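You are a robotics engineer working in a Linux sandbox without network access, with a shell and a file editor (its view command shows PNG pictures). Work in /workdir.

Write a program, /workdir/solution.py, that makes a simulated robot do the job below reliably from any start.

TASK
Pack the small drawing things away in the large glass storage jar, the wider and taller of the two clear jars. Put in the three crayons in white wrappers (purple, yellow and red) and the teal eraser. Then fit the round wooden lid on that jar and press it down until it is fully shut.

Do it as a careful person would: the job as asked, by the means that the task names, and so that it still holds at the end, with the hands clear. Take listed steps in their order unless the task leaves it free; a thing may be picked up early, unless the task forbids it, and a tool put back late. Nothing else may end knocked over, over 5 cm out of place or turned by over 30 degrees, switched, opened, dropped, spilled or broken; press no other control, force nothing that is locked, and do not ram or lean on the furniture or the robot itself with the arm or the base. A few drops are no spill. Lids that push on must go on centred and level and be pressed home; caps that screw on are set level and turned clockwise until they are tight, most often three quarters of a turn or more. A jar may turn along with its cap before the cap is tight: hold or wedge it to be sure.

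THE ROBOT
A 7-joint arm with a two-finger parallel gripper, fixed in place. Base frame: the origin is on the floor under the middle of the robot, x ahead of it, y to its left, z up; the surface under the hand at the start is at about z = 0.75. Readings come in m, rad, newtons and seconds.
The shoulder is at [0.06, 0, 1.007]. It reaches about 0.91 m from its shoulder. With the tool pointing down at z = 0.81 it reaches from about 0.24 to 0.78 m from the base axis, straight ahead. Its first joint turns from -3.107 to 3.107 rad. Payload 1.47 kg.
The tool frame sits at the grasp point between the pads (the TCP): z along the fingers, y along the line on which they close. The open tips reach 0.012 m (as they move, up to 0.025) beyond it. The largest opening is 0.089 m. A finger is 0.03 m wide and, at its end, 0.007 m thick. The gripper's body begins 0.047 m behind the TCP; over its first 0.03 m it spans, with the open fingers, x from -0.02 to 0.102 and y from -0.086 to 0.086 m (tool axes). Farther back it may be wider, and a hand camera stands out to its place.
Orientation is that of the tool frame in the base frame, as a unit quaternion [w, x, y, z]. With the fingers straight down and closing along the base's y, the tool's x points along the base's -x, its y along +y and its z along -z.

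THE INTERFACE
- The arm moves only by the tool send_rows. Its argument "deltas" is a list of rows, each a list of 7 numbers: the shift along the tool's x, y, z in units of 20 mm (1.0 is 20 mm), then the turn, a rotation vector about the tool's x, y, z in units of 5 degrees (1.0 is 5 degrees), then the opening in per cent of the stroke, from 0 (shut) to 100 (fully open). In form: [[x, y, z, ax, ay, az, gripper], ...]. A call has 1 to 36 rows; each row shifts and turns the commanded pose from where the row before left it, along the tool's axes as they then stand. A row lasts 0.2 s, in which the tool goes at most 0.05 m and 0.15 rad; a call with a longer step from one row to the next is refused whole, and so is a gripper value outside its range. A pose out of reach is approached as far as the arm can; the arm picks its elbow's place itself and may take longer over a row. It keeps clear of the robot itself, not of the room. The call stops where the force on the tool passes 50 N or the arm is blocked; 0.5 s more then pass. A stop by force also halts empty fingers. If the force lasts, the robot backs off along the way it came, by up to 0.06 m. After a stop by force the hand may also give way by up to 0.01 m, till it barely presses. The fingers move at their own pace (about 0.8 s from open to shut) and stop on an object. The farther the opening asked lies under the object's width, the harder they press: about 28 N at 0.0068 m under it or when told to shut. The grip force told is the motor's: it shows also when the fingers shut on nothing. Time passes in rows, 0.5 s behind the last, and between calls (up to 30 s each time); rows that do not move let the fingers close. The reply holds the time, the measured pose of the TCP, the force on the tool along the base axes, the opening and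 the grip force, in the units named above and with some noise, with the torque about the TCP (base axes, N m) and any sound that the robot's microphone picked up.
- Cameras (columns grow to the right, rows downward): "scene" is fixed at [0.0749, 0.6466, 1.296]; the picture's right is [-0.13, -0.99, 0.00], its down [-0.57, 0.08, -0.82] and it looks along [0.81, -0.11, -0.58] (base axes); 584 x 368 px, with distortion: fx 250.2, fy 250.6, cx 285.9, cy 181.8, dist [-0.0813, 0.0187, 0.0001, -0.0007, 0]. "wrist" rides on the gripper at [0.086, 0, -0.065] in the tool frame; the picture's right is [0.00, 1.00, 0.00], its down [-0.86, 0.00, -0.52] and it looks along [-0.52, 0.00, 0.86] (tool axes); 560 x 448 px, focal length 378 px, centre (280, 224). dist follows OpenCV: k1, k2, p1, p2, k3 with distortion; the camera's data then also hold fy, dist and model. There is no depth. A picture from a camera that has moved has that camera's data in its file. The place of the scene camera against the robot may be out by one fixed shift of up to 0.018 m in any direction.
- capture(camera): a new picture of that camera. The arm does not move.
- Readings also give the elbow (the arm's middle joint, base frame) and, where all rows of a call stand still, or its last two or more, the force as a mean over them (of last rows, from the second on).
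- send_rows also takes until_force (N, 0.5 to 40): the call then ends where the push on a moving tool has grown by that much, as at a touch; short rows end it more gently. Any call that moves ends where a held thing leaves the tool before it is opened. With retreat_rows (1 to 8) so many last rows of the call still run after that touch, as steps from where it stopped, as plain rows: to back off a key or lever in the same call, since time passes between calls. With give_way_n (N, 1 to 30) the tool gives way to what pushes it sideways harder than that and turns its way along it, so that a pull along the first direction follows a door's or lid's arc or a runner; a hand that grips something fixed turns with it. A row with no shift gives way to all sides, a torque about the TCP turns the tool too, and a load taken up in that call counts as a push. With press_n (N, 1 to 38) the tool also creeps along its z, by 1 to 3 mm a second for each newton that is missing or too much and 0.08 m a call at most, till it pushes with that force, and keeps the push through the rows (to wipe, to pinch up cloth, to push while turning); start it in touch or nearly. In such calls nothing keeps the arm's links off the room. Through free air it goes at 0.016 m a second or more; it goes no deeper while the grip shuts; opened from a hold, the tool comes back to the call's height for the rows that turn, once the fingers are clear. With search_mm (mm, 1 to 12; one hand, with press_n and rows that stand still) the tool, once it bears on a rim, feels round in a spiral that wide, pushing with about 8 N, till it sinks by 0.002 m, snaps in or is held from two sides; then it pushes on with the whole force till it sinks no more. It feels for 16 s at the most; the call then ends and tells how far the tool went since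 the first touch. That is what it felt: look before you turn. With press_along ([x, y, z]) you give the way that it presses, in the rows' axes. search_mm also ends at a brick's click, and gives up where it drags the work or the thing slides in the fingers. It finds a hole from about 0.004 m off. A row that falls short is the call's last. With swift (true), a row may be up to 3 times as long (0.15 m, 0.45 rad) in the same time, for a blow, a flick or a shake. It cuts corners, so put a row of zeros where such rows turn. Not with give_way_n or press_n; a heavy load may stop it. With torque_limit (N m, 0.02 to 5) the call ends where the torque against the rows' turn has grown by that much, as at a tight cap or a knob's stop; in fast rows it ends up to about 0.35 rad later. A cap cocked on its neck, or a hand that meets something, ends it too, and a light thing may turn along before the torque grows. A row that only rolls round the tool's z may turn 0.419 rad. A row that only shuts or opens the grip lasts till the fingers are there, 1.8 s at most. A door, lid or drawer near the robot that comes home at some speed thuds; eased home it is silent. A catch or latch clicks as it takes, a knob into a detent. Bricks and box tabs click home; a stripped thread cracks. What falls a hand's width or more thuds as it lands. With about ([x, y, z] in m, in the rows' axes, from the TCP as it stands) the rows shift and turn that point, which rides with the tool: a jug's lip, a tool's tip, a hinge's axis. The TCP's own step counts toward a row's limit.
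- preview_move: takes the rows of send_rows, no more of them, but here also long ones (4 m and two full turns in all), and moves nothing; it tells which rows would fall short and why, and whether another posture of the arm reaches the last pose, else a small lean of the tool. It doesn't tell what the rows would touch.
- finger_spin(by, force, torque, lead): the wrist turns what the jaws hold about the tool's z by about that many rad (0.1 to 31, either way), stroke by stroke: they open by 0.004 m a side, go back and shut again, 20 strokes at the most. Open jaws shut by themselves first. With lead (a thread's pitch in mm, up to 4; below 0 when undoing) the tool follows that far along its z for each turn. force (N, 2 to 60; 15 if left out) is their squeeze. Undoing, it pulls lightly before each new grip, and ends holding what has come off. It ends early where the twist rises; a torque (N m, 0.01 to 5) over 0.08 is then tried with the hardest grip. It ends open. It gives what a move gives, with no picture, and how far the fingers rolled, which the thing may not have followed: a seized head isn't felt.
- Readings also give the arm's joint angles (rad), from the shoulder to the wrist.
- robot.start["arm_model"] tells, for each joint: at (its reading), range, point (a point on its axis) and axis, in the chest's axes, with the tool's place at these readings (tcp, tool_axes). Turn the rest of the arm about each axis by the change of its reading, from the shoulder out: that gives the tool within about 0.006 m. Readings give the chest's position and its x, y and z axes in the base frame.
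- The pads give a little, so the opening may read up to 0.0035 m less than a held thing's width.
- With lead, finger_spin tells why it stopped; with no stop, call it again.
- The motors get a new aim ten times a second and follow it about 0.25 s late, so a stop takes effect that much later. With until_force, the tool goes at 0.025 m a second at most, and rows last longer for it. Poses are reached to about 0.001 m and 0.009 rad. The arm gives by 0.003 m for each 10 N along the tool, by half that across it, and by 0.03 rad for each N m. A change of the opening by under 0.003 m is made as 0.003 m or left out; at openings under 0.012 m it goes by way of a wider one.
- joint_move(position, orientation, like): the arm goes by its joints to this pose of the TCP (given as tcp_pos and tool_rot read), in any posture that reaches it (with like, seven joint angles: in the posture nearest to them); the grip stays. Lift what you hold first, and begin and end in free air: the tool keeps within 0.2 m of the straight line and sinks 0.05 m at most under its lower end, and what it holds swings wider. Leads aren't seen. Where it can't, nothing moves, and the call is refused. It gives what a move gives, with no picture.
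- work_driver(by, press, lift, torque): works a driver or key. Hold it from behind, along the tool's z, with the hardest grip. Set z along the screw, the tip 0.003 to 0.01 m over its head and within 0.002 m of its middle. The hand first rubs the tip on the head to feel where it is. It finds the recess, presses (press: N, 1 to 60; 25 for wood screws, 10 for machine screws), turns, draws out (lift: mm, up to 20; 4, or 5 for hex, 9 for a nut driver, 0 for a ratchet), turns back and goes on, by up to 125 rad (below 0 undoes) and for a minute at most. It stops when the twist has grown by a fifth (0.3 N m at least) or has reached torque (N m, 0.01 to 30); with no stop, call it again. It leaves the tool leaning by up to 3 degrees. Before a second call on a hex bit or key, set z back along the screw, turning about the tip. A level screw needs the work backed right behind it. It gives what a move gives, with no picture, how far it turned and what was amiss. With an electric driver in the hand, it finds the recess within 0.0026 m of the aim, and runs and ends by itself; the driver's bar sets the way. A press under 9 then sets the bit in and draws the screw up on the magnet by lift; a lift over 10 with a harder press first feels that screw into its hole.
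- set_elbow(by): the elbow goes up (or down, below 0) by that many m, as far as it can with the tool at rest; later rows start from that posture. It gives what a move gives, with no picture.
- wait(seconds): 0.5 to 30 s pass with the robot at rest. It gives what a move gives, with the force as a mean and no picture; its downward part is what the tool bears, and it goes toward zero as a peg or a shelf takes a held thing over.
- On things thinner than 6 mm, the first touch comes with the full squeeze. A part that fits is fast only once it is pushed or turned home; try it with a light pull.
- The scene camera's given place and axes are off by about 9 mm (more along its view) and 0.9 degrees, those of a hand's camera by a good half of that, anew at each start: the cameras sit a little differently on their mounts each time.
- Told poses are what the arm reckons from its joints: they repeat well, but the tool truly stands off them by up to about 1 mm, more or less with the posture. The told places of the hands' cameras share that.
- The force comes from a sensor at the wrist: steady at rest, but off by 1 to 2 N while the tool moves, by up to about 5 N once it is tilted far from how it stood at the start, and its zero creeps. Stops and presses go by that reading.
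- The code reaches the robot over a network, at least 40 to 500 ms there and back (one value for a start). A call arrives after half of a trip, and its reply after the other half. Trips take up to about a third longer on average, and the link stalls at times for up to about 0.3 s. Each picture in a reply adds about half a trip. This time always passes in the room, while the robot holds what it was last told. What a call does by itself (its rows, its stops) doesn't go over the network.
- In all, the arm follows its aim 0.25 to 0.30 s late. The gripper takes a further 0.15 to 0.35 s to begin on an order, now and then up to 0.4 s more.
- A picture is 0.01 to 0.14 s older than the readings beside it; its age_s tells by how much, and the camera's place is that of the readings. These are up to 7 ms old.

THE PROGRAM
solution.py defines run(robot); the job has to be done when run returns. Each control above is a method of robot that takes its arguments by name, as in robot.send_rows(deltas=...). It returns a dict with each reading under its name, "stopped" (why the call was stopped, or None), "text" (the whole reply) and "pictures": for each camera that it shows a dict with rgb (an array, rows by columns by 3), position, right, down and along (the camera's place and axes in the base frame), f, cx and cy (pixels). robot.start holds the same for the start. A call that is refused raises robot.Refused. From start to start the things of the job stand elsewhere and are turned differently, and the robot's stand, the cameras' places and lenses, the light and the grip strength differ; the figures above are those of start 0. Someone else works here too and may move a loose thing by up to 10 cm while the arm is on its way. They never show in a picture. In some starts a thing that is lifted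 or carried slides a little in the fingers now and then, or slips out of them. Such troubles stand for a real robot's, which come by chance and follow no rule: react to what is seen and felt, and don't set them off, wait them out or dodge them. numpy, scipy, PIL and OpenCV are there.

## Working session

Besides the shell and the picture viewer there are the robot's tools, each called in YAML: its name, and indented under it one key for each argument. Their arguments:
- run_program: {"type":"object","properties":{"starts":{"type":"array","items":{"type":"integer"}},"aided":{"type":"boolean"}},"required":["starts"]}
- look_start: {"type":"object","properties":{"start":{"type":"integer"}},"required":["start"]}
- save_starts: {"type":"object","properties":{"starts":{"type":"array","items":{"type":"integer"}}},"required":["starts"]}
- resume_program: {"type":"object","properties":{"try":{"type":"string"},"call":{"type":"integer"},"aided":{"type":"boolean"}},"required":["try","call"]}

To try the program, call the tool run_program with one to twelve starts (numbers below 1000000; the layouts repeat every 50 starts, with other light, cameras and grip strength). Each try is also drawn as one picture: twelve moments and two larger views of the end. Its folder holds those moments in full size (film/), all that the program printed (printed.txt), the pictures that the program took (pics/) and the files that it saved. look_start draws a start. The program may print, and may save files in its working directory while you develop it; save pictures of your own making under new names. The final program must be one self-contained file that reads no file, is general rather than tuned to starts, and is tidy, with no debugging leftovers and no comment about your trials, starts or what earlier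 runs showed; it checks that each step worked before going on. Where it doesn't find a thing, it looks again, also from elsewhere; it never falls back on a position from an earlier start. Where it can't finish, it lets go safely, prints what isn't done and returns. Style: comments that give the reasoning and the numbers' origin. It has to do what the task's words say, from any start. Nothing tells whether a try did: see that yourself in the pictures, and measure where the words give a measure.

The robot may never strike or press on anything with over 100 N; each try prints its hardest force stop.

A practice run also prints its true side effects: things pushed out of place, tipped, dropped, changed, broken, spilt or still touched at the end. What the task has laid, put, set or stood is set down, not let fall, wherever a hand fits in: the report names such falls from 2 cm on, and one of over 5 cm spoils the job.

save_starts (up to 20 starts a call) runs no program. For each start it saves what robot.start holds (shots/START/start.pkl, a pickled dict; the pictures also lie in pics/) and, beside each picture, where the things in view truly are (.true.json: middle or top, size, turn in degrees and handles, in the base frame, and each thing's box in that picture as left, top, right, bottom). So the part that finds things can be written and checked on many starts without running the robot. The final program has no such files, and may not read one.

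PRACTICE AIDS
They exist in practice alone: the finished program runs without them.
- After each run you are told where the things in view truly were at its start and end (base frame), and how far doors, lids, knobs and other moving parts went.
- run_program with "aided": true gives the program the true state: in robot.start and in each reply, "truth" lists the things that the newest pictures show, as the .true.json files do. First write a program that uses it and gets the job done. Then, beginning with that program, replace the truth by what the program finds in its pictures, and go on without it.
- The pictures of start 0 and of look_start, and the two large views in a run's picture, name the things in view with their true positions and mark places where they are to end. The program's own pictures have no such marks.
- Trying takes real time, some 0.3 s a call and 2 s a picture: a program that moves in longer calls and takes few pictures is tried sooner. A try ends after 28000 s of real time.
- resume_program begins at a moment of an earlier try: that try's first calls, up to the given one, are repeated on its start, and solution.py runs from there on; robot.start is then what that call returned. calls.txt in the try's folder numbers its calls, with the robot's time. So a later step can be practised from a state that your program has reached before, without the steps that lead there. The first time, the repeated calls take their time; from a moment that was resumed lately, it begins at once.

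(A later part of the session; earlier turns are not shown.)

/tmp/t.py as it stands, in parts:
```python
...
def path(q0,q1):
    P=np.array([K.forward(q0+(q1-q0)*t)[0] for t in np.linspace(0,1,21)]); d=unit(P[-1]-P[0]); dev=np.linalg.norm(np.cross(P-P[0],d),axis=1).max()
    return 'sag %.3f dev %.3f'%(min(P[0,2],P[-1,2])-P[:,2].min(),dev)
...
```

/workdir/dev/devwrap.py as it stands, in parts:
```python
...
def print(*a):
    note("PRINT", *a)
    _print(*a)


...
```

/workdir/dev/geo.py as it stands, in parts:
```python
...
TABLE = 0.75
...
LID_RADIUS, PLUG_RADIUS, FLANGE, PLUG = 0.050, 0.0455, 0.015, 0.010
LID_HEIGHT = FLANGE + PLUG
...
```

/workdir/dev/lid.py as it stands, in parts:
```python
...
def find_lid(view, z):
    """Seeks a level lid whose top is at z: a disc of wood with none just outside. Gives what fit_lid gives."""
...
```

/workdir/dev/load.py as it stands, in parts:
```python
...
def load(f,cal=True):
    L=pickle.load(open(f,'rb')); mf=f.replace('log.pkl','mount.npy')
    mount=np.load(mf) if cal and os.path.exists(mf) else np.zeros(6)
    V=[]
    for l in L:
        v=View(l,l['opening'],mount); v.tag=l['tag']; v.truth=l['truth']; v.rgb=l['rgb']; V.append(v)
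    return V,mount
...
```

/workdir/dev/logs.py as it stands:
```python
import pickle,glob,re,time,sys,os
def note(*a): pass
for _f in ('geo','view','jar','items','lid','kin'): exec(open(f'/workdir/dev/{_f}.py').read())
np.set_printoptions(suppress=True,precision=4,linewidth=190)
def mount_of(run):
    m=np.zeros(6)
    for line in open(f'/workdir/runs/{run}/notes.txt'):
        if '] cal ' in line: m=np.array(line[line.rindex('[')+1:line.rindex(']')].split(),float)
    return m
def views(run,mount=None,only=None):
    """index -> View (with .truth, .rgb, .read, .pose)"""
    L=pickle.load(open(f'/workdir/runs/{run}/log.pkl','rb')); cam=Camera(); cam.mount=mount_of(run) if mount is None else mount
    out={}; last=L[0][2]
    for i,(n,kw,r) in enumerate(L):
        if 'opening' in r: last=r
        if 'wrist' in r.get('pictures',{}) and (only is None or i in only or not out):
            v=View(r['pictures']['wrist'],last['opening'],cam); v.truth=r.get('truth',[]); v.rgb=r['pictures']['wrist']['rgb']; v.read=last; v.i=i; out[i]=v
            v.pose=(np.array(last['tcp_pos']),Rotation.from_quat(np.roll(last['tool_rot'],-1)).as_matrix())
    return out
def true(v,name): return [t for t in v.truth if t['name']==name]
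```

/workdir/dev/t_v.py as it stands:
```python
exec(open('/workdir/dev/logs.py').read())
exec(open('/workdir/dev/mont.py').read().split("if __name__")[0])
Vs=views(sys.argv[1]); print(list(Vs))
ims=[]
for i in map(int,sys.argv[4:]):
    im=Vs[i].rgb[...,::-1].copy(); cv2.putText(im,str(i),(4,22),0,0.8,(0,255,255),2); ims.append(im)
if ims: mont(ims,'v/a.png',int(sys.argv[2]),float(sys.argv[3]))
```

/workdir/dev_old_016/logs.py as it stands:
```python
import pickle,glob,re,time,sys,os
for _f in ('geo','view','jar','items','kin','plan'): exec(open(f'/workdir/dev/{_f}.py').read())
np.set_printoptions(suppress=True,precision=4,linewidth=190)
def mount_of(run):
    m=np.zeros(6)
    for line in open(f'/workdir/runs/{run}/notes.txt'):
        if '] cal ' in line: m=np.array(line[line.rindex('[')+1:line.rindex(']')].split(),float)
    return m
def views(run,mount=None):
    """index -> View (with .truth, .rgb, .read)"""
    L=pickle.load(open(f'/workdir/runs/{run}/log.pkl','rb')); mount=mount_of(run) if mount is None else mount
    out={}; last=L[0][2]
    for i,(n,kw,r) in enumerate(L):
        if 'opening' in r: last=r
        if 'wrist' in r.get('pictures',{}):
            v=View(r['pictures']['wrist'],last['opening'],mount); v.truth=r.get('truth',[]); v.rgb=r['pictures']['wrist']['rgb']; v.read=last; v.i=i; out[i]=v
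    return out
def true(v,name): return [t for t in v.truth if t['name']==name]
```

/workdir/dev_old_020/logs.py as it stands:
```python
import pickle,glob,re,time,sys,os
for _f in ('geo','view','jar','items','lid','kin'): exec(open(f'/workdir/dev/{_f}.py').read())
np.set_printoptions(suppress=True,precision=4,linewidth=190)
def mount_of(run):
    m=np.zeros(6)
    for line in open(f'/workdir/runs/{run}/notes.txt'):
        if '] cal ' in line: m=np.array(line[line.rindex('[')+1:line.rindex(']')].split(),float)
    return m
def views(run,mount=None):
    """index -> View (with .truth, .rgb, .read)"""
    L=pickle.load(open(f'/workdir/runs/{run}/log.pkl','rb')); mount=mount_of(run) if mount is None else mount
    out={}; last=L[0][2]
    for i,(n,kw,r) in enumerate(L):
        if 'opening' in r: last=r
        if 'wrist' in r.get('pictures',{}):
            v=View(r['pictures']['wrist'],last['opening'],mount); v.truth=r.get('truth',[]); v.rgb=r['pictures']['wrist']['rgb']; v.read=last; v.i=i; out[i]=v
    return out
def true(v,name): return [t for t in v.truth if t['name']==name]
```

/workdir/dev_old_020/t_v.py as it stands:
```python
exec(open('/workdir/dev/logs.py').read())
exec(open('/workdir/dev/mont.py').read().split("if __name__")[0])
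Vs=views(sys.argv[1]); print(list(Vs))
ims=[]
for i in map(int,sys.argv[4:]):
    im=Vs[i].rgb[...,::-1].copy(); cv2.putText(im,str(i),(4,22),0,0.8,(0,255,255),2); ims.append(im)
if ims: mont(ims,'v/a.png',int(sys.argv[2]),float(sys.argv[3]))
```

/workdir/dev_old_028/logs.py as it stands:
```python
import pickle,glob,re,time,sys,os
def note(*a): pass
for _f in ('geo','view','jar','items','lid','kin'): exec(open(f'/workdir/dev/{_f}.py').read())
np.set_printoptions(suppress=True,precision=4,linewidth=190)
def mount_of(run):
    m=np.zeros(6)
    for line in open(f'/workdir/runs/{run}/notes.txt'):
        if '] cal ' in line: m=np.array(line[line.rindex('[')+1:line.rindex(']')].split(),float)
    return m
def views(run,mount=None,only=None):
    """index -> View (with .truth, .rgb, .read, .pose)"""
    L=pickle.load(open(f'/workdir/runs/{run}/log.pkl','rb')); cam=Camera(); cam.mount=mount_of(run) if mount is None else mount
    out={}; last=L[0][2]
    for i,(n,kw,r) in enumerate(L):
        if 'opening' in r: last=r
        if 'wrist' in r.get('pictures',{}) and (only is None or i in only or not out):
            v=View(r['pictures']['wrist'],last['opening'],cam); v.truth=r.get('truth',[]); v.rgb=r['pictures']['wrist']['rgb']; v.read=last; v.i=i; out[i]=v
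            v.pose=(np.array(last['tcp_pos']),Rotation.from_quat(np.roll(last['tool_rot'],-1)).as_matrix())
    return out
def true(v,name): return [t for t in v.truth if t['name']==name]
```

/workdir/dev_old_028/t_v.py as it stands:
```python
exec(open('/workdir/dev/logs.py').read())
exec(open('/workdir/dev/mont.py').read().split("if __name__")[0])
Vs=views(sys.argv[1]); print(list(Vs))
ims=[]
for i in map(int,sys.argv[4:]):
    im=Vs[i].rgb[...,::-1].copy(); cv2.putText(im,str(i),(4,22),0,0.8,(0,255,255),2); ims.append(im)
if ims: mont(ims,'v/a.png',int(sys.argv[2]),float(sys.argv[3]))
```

View /workdir/runs/029_start10/film.png

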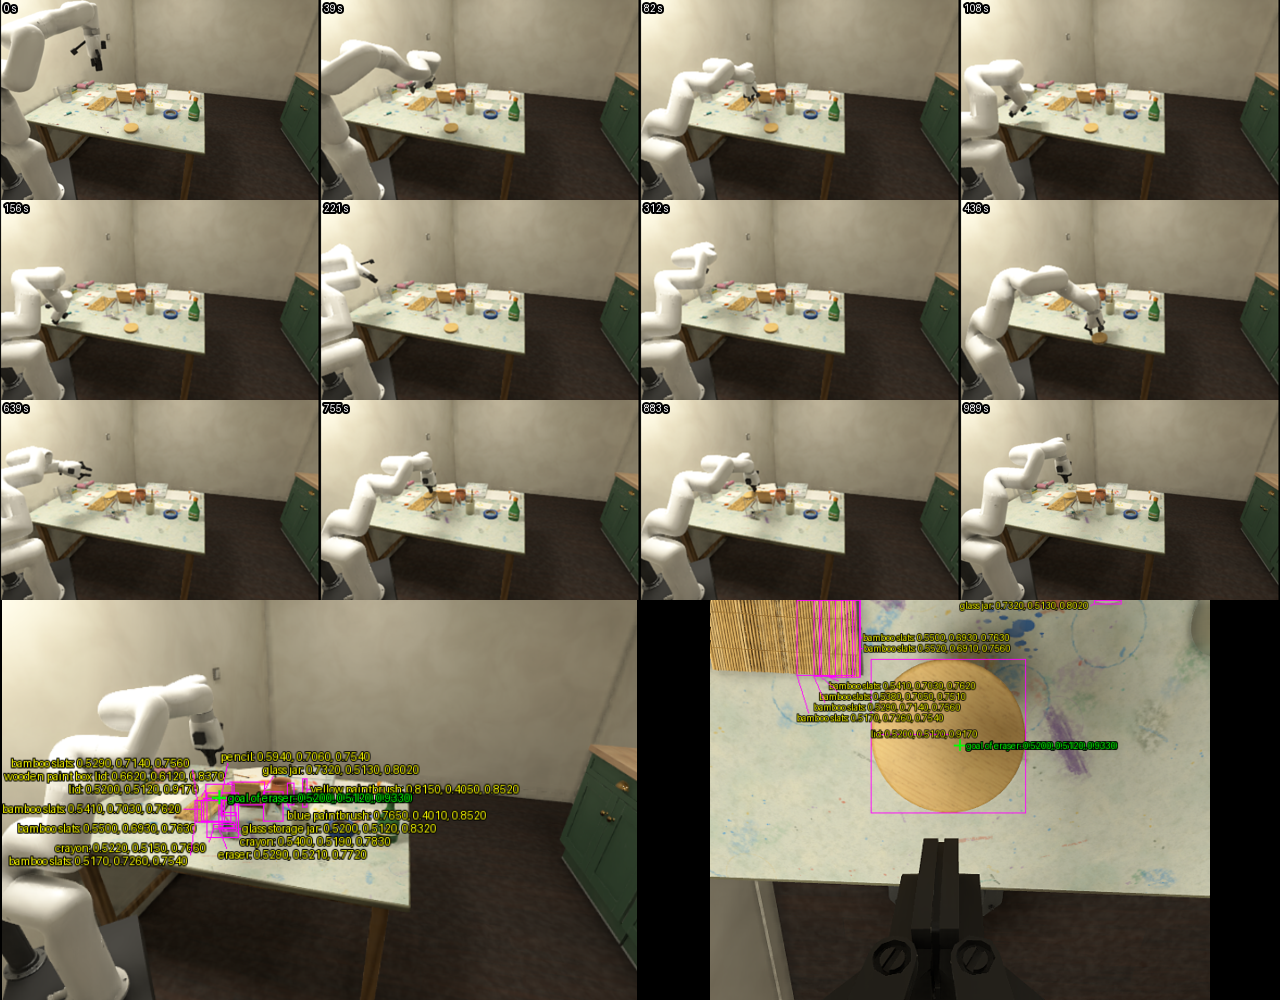

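```bash
cd /workdir; grep -n -E "^\[(2[2-9][0-9])\]" runs/029_start10/notes.txt | cut -c1-200 | head -50; python3 dev/t_v.py 029_start10 4 0.8 228 235 247 262 271 275 287 304; cat > /tmp/a.py <<'EOF'
import sys; sys.path.insert(0,'/workdir/dev')
from logs import *
L=pickle.load(open('/workdir/runs/029_start10/log.pkl','rb'))
last=None
for i in range(215,len(L)):
    n,kw,r=L[i]
    for t in r.get('truth',[]):
        if t['name']=='lid':
            s=str({k:v for k,v in t.items() if k not in('name','box')})
            if s!=last: print(i,n,s[:200],r.get('tcp_pos'))
            last=s
EOF
python3 /tmp/a.py | cut -c1-220 | head -70
```

```text
144:[220] jar watch [-0.0096 -0.0622  0.    ] 0.454 0.542
145:[220] sight lid [0.5778 0.1358 0.775 ] 0.986 (np.float64(0.020307797729539494), np.float64(45.20019521912299))
146:[220] pinch [0.    0.    0.054] 55.200 [-0.6113 -0.3005  0.1916  2.4654  1.7187  1.4545  2.5385]
147:[225] at lid [0.0005 0.0002 0.0005] [0.1, -0.2, -0.2] [-0.539  0.827  0.227  2.229  1.773  1.388  1.632]
148:[226] grip 0.0252 24.100 [0.1, -0.1, -0.3]
149:[229] flange 1.0 0.48615792
150:[229] in jaws [0.0013 0.     0.0551] 1
151:[229] plan plan_hinge 0.542
152:[230]    stopped: stopped in row 7: the held thing left the tool; the commanded pose is now the measured one
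153:[230]     heard: thud
155:[230] PRINT lid: the arm did not get there (stopped in row 7: the held thing left the tool; the commanded pose is now the measured one); trying again
156:[236] lid on jar None 0.0000
157:[245] enter lid [0.6045 0.3791 0.775 ] 0.472
158:[248] jar watch [ 0.0004 -0.0003  0.    ] 0.818 2.889
159:[248] sight lid [0.6037 0.384  0.775 ] 0.431 (np.float64(0.21527257833278926), np.float64(45.571702775898935))
160:[248] plan plan_push 6.655
161:[248] push [0.6037 0.384  0.775 ] [-0.3295  0.0496  0.    ] (3.141592653589793, 0.03, 0.35) [ 0.4232  0.5735  0.0297  1.0378  0.2792  1.3378 -2.5842]
162:[253] lid face 146 1.0
163:[263] jar watch [ 0.0005 -0.0009  0.    ] 0.830 1.118
164:[263] sight lid [0.2811 0.4383 0.775 ] 0.528 (np.float64(0.02473285059730828), np.float64(45.41987394394543))
165:[263] pinch [0.   0.   0.06] 25.420 [ 2.085  -0.4964 -0.1834  2.628  -1.6931  1.5408 -2.5758]
166:[268] at lid [ 0.0001 -0.0002 -0.0004] [-0.4, 0.0, -0.1] [ 1.829  0.768 -0.07   2.389 -1.806  1.527 -1.545]
167:[269] grip 0.0252 23.900 [0.0, -0.1, 0.7]
168:[272] flange 0.97831744 0.89337224
169:[272] in jaws None 1
170:[272] plan plan_hinge 0.372
171:[276] in jaws None 1
172:[276] jar match beside 0.534 1.219
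173:[279]    stopped: stopped in row 9: the force on the tool changed by as much as was asked; the commanded pos
174:[279] hinge -60.000 [0.0002 0.0004 0.003 ] [0.0, 0.1, -0.3] [ 1.546  0.684 -0.436  1.576 -1.169  1.112  0.548]
175:[288] lid on jar [ 0.0063 -0.0005  0.181 ] 0.972
176:[288] plan plan_press 1.280
177:[293]    stopped: stopped in row 25: the force on the tool changed by as much as was asked; the commanded po
178:[293] feel [ 0.0004 -0.0001  0.0142] [0.0, -0.1, 0.4]
179:[294] draw 0.0030 [-0.0018  0.0001  0.0131] [1.6, -0.6, 4.4]
180:[295] draw 0.0060 [-0.0061  0.0005  0.012 ] [2.1, -0.3, 4.3]
181:[296] draw 0.0090 [-0.0089  0.001   0.0117] [2.1, -0.2, 5.3]
182:[297] draw 0.0120 [-0.0116  0.0006  0.0112] [1.8, -0.1, 4.4]
183:[298] draw 0.0150 [-0.0147  0.0009  0.0104] [1.0, -0.8, 4.2]
184:[299] draw 0.0180 [-0.0182  0.0014  0.0098] [1.5, -1.2, 5.0]
[0, 3, 6, 9, 12, 15, 18, 21, 26, 34, 37, 40, 45, 50, 59, 62, 65, 68, 73, 81, 87, 90, 93, 98, 101, 104, 109, 114, 123, 126, 129, 132, 137, 146, 149, 152, 155, 160, 168, 171, 174, 179, 184, 193, 196, 199, 204, 210, 219, 228, 235, 238, 241, 244, 247, 252, 262, 271, 275, 287, 304, 309, 327, 332, 352, 357, 378, 383, 405, 410, 425, 430]
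215 send_rows {'centre': [0.577, 0.137, 0.763], 'size': [0.1, 0.1, 0.025], 'yaw': 136.0, 'tilt': 0, 'foot_top_z': [0.75, 0.775]} [0.5752, 0.2017, 1.0562]
225 send_rows {'centre': [0.577, 0.137, 0.763], 'size': [0.1, 0.1, 0.025], 'yaw': 136.0, 'tilt': 0, 'foot_top_z': [0.75, 0.776]} [0.5475, 0.0916, 0.7629]
226 send_rows {'centre': [0.602, 0.175, 1.012], 'size': [0.1, 0.1, 0.025], 'yaw': 135.0, 'tilt': 0, 'foot_top_z': [0.999, 1.025]} [0.5724, 0.13, 1.0117]
229 send_rows {'centre': [0.581, 0.341, 0.802], 'size': [0.1, 0.1, 0.025], 'yaw': 163.0, 'tilt': 105, 'foot_top_z': [0.731, 0.873]} [0.5574, 0.2498, 1.0121]
230 send_rows {'centre': [0.603, 0.383, 0.763], 'size': [0.1, 0.1, 0.025], 'yaw': 96.0, 'tilt': 180, 'foot_top_z': [0.75, 0.775]} [0.5434, 0.2115, 1.0114]
254 send_rows {'centre': [0.439, 0.412, 0.763], 'size': [0.1, 0.1, 0.025], 'yaw': 94.0, 'tilt': 180, 'foot_top_z': [0.75, 0.775]} [0.4973, 0.3916, 0.7824]
255 send_rows {'centre': [0.28, 0.437, 0.763], 'size': [0.1, 0.1, 0.025], 'yaw': 92.0, 'tilt': 180, 'foot_top_z': [0.75, 0.775]} [0.3378, 0.4152, 0.7825]
256 send_rows {'centre': [0.277, 0.439, 0.763], 'size': [0.1, 0.1, 0.025], 'yaw': 92.0, 'tilt': 180, 'foot_top_z': [0.75, 0.775]} [0.3349, 0.4166, 0.7827]
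257 send_rows {'centre': [0.281, 0.438, 0.763], 'size': [0.1, 0.1, 0.025], 'yaw': 91.0, 'tilt': 180, 'foot_top_z': [0.75, 0.775]} [0.3413, 0.4151, 0.8211]
268 send_rows {'centre': [0.281, 0.438, 0.763], 'size': [0.1, 0.1, 0.025], 'yaw': 91.0, 'tilt': 180, 'foot_top_z': [0.75, 0.776]} [0.2267, 0.4125, 0.7624]
269 send_rows {'centre': [0.328, 0.458, 1.008], 'size': [0.1, 0.1, 0.025], 'yaw': 90.0, 'tilt': 168, 'foot_top_z': [0.982, 1.034]} [0.2679, 0.4312, 1.0122]
272 send_rows {'centre': [0.327, 0.461, 1.073], 'size': [0.1, 0.1, 0.025], 'yaw': -39.0, 'tilt': 7, 'foot_top_z': [1.052, 1.094]} [0.2673, 0.4311, 1.0717]
273 send_rows {'centre': [0.532, 0.511, 0.97], 'size': [0.1, 0.1, 0.025], 'yaw': -77.0, 'tilt': 11, 'foot_top_z': [0.946, 0.995]} [0.4696, 0.523, 0.9901]
274 send_rows {'centre': [0.532, 0.511, 0.971], 'size': [0.1, 0.1, 0.025], 'yaw': -77.0, 'tilt': 11, 'foot_top_z': [0.946, 0.996]} [0.4696, 0.5228, 0.9905]
276 send_rows {'centre': [0.533, 0.51, 0.945], 'size': [0.1, 0.1, 0.025], 'yaw': -77.0, 'tilt': 11, 'foot_top_z': [0.92, 0.97]} [0.4708, 0.5215, 0.9652]
277 send_rows {'centre': [0.533, 0.511, 0.946], 'size': [0.1, 0.1, 0.025], 'yaw': -77.0, 'tilt': 11, 'foot_top_z': [0.92, 0.971]} [0.4704, 0.5227, 0.9657]
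278 send_rows {'centre': [0.533, 0.51, 0.934], 'size': [0.1, 0.1, 0.025], 'yaw': -77.0, 'tilt': 10, 'foot_top_z': [0.909, 0.959]} [0.4708, 0.5225, 0.9534]
279 send_rows {'centre': [0.533, 0.511, 0.932], 'size': [0.1, 0.1, 0.025], 'yaw': -76.0, 'tilt': 8, 'foot_top_z': [0.911, 0.953]} [0.4716, 0.5224, 0.9555]
281 send_rows {'centre': [0.527, 0.511, 0.923], 'size': [0.1, 0.1, 0.025], 'yaw': -76.0, 'tilt': 16, 'foot_top_z': [0.893, 0.953]} [0.4356, 0.5299, 0.9552]
292 send_rows {'centre': [0.526, 0.511, 0.923], 'size': [0.1, 0.1, 0.025], 'yaw': -74.0, 'tilt': 12, 'foot_top_z': [0.897, 0.949]} [0.5629, 0.5131, 0.9715]
293 send_rows {'centre': [0.526, 0.511, 0.923], 'size': [0.1, 0.1, 0.025], 'yaw': -74.0, 'tilt': 12, 'foot_top_z': [0.898, 0.949]} [0.5607, 0.5133, 0.9704]
294 send_rows {'centre': [0.526, 0.511, 0.923], 'size': [0.1, 0.1, 0.025], 'yaw': -74.0, 'tilt': 11, 'foot_top_z': [0.898, 0.949]} [0.5564, 0.5137, 0.9693]
295 send_rows {'centre': [0.526, 0.511, 0.923], 'size': [0.1, 0.1, 0.025], 'yaw': -73.0, 'tilt': 11, 'foot_top_z': [0.898, 0.949]} [0.5536, 0.5142, 0.969]
296 send_rows {'centre': [0.526, 0.511, 0.923], 'size': [0.1, 0.1, 0.025], 'yaw': -73.0, 'tilt': 11, 'foot_top_z': [0.898, 0.948]} [0.5509, 0.5138, 0.9685]
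297 send_rows {'centre': [0.526, 0.511, 0.923], 'size': [0.1, 0.1, 0.025], 'yaw': -73.0, 'tilt': 11, 'foot_top_z': [0.898, 0.949]} [0.5478, 0.5141, 0.9677]
299 send_rows {'centre': [0.526, 0.511, 0.923], 'size': [0.1, 0.1, 0.025], 'yaw': -73.0, 'tilt': 12, 'foot_top_z': [0.898, 0.949]} [0.5417, 0.5151, 0.9667]
316 send_rows {'centre': [0.525, 0.512, 0.923], 'size': [0.1, 0.1, 0.025], 'yaw': -74.0, 'tilt': 10, 'foot_top_z': [0.9, 0.946]} [0.5626, 0.5153, 0.9704]
319 send_rows {'centre': [0.524, 0.512, 0.923], 'size': [0.1, 0.1, 0.025], 'yaw': -74.0, 'tilt': 10, 'foot_top_z': [0.9, 0.946]} [0.554, 0.5153, 0.968]
341 send_rows {'centre': [0.524, 0.512, 0.923], 'size': [0.1, 0.1, 0.025], 'yaw': -74.0, 'tilt': 9, 'foot_top_z': [0.901, 0.945]} [0.5624, 0.5226, 0.9694]
346 send_rows {'centre': [0.524, 0.512, 0.923], 'size': [0.1, 0.1, 0.025], 'yaw': -74.0, 'tilt': 9, 'foot_top_z': [0.901, 0.946]} [0.5466, 0.5195, 0.9669]
368 send_rows {'centre': [0.524, 0.512, 0.923], 'size': [0.1, 0.1, 0.025], 'yaw': -74.0, 'tilt': 9, 'foot_top_z': [0.901, 0.945]} [0.5618, 0.5225, 0.9691]
370 send_rows {'centre': [0.523, 0.511, 0.923], 'size': [0.1, 0.1, 0.025], 'yaw': -74.0, 'tilt': 9, 'foot_top_z': [0.901, 0.945]} [0.5558, 0.5208, 0.9683]
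373 send_rows {'centre': [0.523, 0.511, 0.923], 'size': [0.1, 0.1, 0.025], 'yaw': -74.0, 'tilt': 9, 'foot_top_z': [0.901, 0.946]} [0.5475, 0.52, 0.967]
387 send_rows {'centre': [0.523, 0.511, 0.923], 'size': [0.1, 0.1, 0.025], 'yaw': -74.0, 'tilt': 9, 'foot_top_z': [0.9, 0.946]} [0.5307, 0.5186, 0.9625]
395 send_rows {'centre': [0.523, 0.511, 0.923], 'size': [0.1, 0.1, 0.025], 'yaw': -74.0, 'tilt': 9, 'foot_top_z': [0.901, 0.945]} [0.5634, 0.5176, 0.9695]
413 send_rows {'centre': [0.523, 0.511, 0.923], 'size': [0.1, 0.1, 0.025], 'yaw': -74.0, 'tilt': 9, 'foot_top_z': [0.9, 0.946]} [0.5308, 0.5187, 0.9629]
418 send_rows {'centre': [0.521, 0.512, 0.923], 'size': [0.1, 0.1, 0.025], 'yaw': -75.0, 'tilt': 7, 'foot_top_z': [0.904, 0.942]} [0.5617, 0.5198, 0.9678]
419 send_rows {'centre': [0.521, 0.512, 0.922], 'size': [0.1, 0.1, 0.025], 'yaw': -75.0, 'tilt': 6, 'foot_top_z': [0.904, 0.94]} [0.5596, 0.5199, 0.9662]
420 send_rows {'centre': [0.519, 0.512, 0.918], 'size': [0.1, 0.1, 0.025], 'yaw': -74.0, 'tilt': 1, 'foot_top_z': [0.904, 0.932]} [0.5563, 0.5199, 0.9576]
421 send_rows {'centre': [0.519, 0.512, 0.918], 'size': [0.1, 0.1, 0.025], 'yaw': -74.0, 'tilt': 0, 'foot_top_z': [0.906, 0.931]} [0.5564, 0.5196, 1.0571]
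434 send_rows {'centre': [0.52, 0.512, 0.918], 'size': [0.1, 0.1, 0.025], 'yaw': -74.0, 'tilt': 0, 'foot_top_z': [0.905, 0.931]} [0.5277, 0.5203, 0.957]
435 send_rows {'centre': [0.521, 0.512, 0.918], 'size': [0.1, 0.1, 0.025], 'yaw': -74.0, 'tilt': 0, 'foot_top_z': [0.905, 0.931]} [0.5285, 0.5206, 0.957]
436 send_rows {'centre': [0.52, 0.511, 0.918], 'size': [0.1, 0.1, 0.025], 'yaw': -74.0, 'tilt': 0, 'foot_top_z': [0.905, 0.931]} [0.528, 0.5199, 0.957]
437 send_rows {'centre': [0.521, 0.512, 0.917], 'size': [0.1, 0.1, 0.025], 'yaw': -74.0, 'tilt': 0, 'foot_top_z': [0.904, 0.93]} [0.5287, 0.5201, 0.956]
438 send_rows {'centre': [0.52, 0.512, 0.917], 'size': [0.1, 0.1, 0.025], 'yaw': -74.0, 'tilt': 0, 'foot_top_z': [0.904, 0.93]} [0.5283, 0.5202, 0.9559]
```

View /workdir/v/a.png

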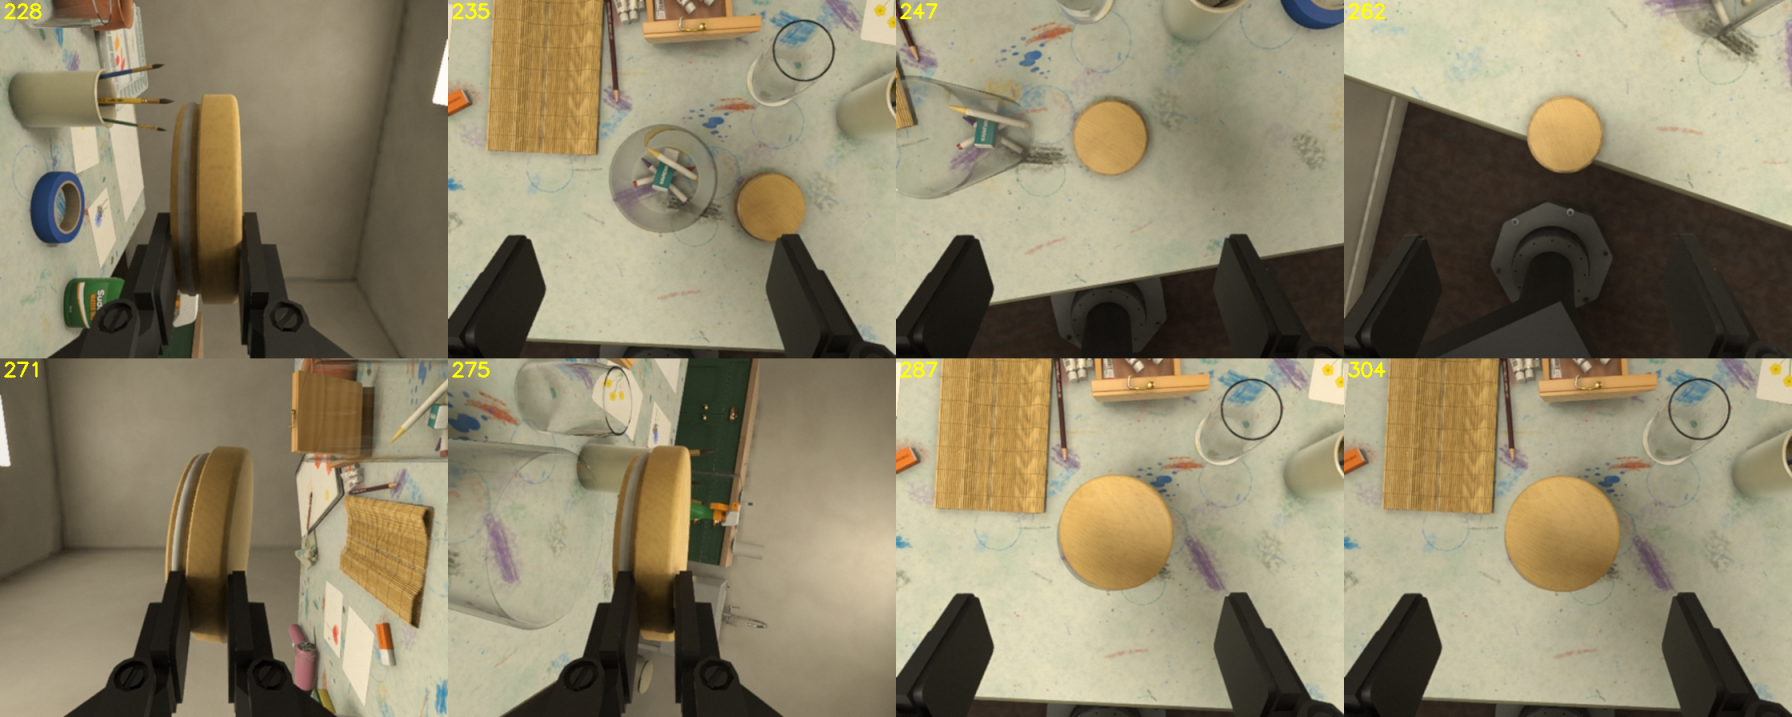

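```bash
cd /workdir; grep -h "\] flange" runs/02[3-9]*/notes.txt | awk '{printf "%.2f/%.2f ",$3,$4}'; echo; grep -h "\] pinch" runs/02[5-9]*/notes.txt | awk '{printf "%s ",$5}'; echo; grep -h "in jaws" runs/02[5-9]*/notes.txt | cut -d' ' -f4- | tr '\n' ';' | tr -s ' '; echo; cat > /tmp/a.py <<'EOF'
import sys; sys.path.insert(0,'/workdir/dev')
from logs import *
for run in sorted(os.listdir('/workdir/runs')):
    if not re.match(r'02[5-9]',run) or not os.path.exists(f'/workdir/runs/{run}/notes.txt'): continue
    idx=[int(l[1:l.index(']')])-1 for l in open(f'/workdir/runs/{run}/notes.txt') if '] sight lid' in l]
    if not idx: continue
    V=views(run,only=idx+[3]); out=[]
    for i in idx:
        a,b=(find_lid(V[i],TABLE+h) for h in (LID_HEIGHT,FLANGE))
        out.append('%.2f/%.2f'%(a[1],b[1]))
    print(run,*out)
EOF
python3 /tmp/a.py
```

```text
1.00/0.47 1.00/0.45 1.00/0.36 1.00/0.47 1.00/0.49 1.00/0.56 1.00/0.44 1.00/0.42 1.00/0.46 1.00/0.48 1.00/0.46 1.00/0.42 1.00/0.47 1.00/0.48 1.00/0.48 1.00/0.49 1.00/0.50 1.00/0.36 1.00/0.49 1.00/0.38 1.00/0.43 1.00/0.48 1.00/0.42 1.00/0.50 1.00/0.44 1.00/0.41 1.00/0.49 1.00/0.52 1.00/0.49 0.98/0.89 1.00/0.47 1.00/0.44 1.00/0.46 1.00/0.44 1.00/0.40 1.00/0.50 1.00/0.42 
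0.054] 0.0563] 0.054] 0.054] 0.054] 0.0557] 0.054] 0.055] 0.054] 0.055] 0.054] 0.054] 0.054] 0.054] 0.054] 0.0599] 0.054] 0.054] 0.054] 0.054] 0.054] 0.054] 0.054] 0.054] 0.06] 0.0567] 0.054] 0.054] 0.0556] 0.054] 0.054] 0.054] 
[0.0011 0. 0.0558] 1;[0.0005 0. 0.0558] 1;[0.0004 0. 0.0562] 1;[0.0003 0. 0.0556] 1;[0.0022 0. 0.0534] 1;[0.0022 0. 0.0531] 1;[0.0001 0. 0.0546] 1;[0.0004 0. 0.0542] 1;[-0.0002 0. 0.0562] 1;[0.0005 0. 0.056 ] 1;[0.0033 0. 0.055 ] 1;[0.0033 0. 0.0553] 1;[0.001 0. 0.0539] 1;[0.0017 0. 0.0531] 1;[0.0009 0. 0.0561] 1;[0.0011 0. 0.0556] 1;[0.0008 0. 0.0549] 1;[0.0013 0. 0.0585] 1;[0. 0. 0.0568] 1;[-0.0001 0. 0.0565] 1;[0.0022 0. 0.0552] 1;[0.0019 0. 0.0545] 1;[-0.0014 0. 0.057 ] 1;[-0.0007 0. 0.0557] 1;[-0.0011 0. 0.0569] 1;[-0. 0. 0.0555] 1;[-0.001 0. 0.058] 1;[-0.0001 0. 0.0563] 1;[0.0005 0. 0.0572] 1;[0.0014 0. 0.0623] 1;[-0.001 0. 0.0592] 1;[-0.0012 0. 0.0591] 1;[0.0008 0. 0.0556] 1;[0.0003 0. 0.0585] 1;[-0.0017 0. 0.0562] 1;[-0.0013 0. 0.0551] 1;[-0.0014 0. 0.0571] 1;[-0.0004 0. 0.0558] 1;[-0.0016 0. 0.0558] 1;[-0.0015 0. 0.0556] 1;[-0.0002 0. 0.0542] 1;[0.0005 0. 0.0541] 1;[0.0001 0. 0.0559] 1;[-0.0001 0. 0.0555] 1;[-0.0009 0. 0.0541] 1;[-0.0016 0. 0.0544] 1;[0.0013 0. 0.0551] 1;None 1;None 1;[0.0003 0. 0.057 ] 1;[0.0006 0. 0.0568] 1;[-0.0002 0. 0.0545] 1;[0.0013 0. 0.0592] 1;[-0.0007 0. 0.0555] 1;[-0.0006 0. 0.0546] 1;[0.0014 0. 0.0551] 1;[0.0016 0. 0.0552] 1;[0.0003 0. 0.055 ] 1;[0.0007 0. 0.0536] 1;[-0.0014 0. 0.0566] 1;[-0.0014 0. 0.0555] 1;[0.0008 0. 0.0558] 1;[0.0002 0. 0.0546] 1;
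025_start1 1.00/0.50 0.99/0.44
025_start19 1.00/0.51 0.99/0.44
025_start2 1.00/0.46 0.97/0.42
025_start21 1.00/0.47 1.00/0.50
025_start25 1.00/0.46 1.00/0.53
025_start3 1.00/0.44 1.00/0.49
026_start17 1.00/0.44 1.00/0.50
026_start22 1.00/0.54 0.99/0.47
026_start23 1.00/0.57 1.00/0.50
026_start31 1.00/0.53 1.00/0.46
026_start32 1.00/0.51 0.99/0.49
026_start35 1.00/0.54 0.99/0.44 0.99/0.50 0.99/0.49
026_start39 1.00/0.53 1.00/0.54 1.00/0.44
026_start65 1.00/0.44 0.99/0.47
028_start10 1.00/0.58 0.99/0.44
028_start11 1.00/0.50 1.00/0.51
028_start35 1.00/0.54 0.99/0.46
028_start39 1.00/0.50 1.00/0.50 1.00/0.44
028_start7 1.00/0.47 0.99/0.49
028_start8 1.00/0.51 1.00/0.50
028_start9 1.00/0.50 0.99/0.47
029_start10 1.00/0.60 0.99/0.44 0.44/1.00 0.53/0.99
029_start12 1.00/0.50 1.00/0.54
029_start13 1.00/0.47 1.00/0.50
029_start24 1.00/0.56 1.00/0.47
029_start26 1.00/0.51 0.99/0.50
029_start27 1.00/0.49 0.99/0.40
029_start28 1.00/0.58 0.99/0.46
029_start4 1.00/0.50 0.99/0.50
```

```bash
cd /workdir; cat dev/mkres.py; cat dev/x6.py; sed -n 283,295p runs/029_start10/calls.txt; cat dev/t_lidplan.py
```

```text
"""mkres.py RUN -> dev/res.py: resumed(robot, jaws) gives a Job with that run's calibration and jar."""
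import sys; sys.path.insert(0,'/workdir/dev')
from logs import *
run=sys.argv[1]
L=pickle.load(open(f'/workdir/runs/{run}/log.pkl','rb')); st=L[0][2]
V=views(run,only=[0]); cast=V[0].camera.cast
jar=[l for l in open(f'/workdir/runs/{run}/notes.txt') if '] jar [' in l][0]
jar=jar.split('] [')[1].split(']')[0].split()
keep={k:st[k] for k in ('arm_model','chest position','chest axes')}
open('/workdir/dev/res.py','w').write(f'''
def resumed(robot, jaws):
    now = robot.start
    robot.start = {{**now, **{keep!r}}}
    job = Job(robot)
    job.arm.now, job.arm.jaws = now, jaws
    job.arm.camera.mount, job.arm.camera.cast = np.array({mount_of(run).tolist()}), np.array({cast.tolist()})
    job.desk.calibration_views = [None] * 6
    job.desk.jar, job.desk.jar_in_doubt = np.array({[float(x) for x in jar]}), False
    return job

def truth(arm, *names):
    return [(t["centre"], t["tilt"]) for n in names for t in arm.now.get("truth", []) if t["name"] == n]
''')
def run(robot):
    job = resumed(robot, 0.03)
    job.outside = []
    job.desk.locate_jar()
    job.shut()
    job.let_go()
    note(job.is_shut)
283 639.3 s send_rows
284 641.9 s send_rows
285 644.3 s joint_move
286 645.4 s send_rows
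287 645.8 s capture
288 647.9 s joint_move
289 650.5 s send_rows
290 652.9 s send_rows
291 655.1 s send_rows
292 661.0 s send_rows
293 663.5 s send_rows
294 666.4 s send_rows
295 668.8 s send_rows
exec(open('/workdir/dev/logs.py').read()); exec(open('/workdir/dev/plan.py').read())
import json
def truth(s):
    th={}
    for c in ['scene','wrist']:
        for t in json.load(open(f'/workdir/shots/{s}/pics/000_{c}.true.json'))['things']: th[t['name']]=t
    return th
class NoView:
    def clutter(self,p): return 0
V=level(np.pi/4); U=level(3*np.pi/4)
N=[]
def note(*a): N.append(round(a[-1],1))
def trial(K,lid,edge,jar,side=None):
    out=''; t=time.time(); N.clear()
    for k in range(4):
        p=plan_pinch(K,lid,edge,jar)
        if p: break
        way,(a,b,flip,op,roll)=plan_push(K,lid,edge,jar,NoView(),[]); out+=' push(%.0f,%.0f,f%d r%.1f)'%(1000*(b-a)@U,1000*(b-a)@V,flip>0,roll); lid=b
    pin=p[0]; q=K.follow(in_steps(pin.way.poses+pin.lift,0.04),pin.way.joints)
    tool=pin.lift[-1][1]; s=np.sign(tool[2,1])
    out+=' pinch yaw %.0f side %d cost %.1f q4 %.2f'%(np.degrees(angle_of(tool[:,2]))-45,s,p[1],q[:,3].max())
    for sd in (s,-s):
        try:
            way,h=plan_hinge(K,pin.lift[-1],q[-1],pin.middle,sd,jar); out+=' | hinge %.0f'%np.degrees(h-K.bearing(jar))
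        except Trouble: out+=' | NOHINGE'
    plan_press(K,jar)
    return out+' costs %s %.1fs'%(' '.join(map(str,N)),time.time()-t)
if __name__=='__main__':
  for s in map(int,sys.argv[1:]):
    st=pickle.load(open(f'/workdir/shots/{s}/start.pkl','rb')); K=Kinematics(st); T=truth(s)
    jar=at_height(np.array(T['glass storage jar']['centre']),TABLE)
    v=View(st['pictures']['wrist'],0.089,Camera()); e=find_edge(v,0.56*V+0.2*U+TABLE*UP,np.pi/4) or find_edge(v,0.56*V-0.15*U+TABLE*UP,np.pi/4); e=0.435+0.05*round((0.56-e.inset(0.56*V)-0.435)/0.05)
    edge=Edge(e*V+TABLE*UP,V)
    for u in (-0.22,-0.27,-0.32):
      lid=(e+0.105)*V+u*U+0.775*UP
      if apart(lid,jar)<0.1: continue
      try:
        r=trial(K,lid,edge,jar)
        if 'NO' in r or max(N)>4.5: print(s,'e%.3f u%.2f jar(%.2f,%.2f)'%(edge.point@V,lid@U,jar@U,edge.inset(jar)),r)
      except Trouble as t: print(s,u,'TROUBLE',t,N)
```

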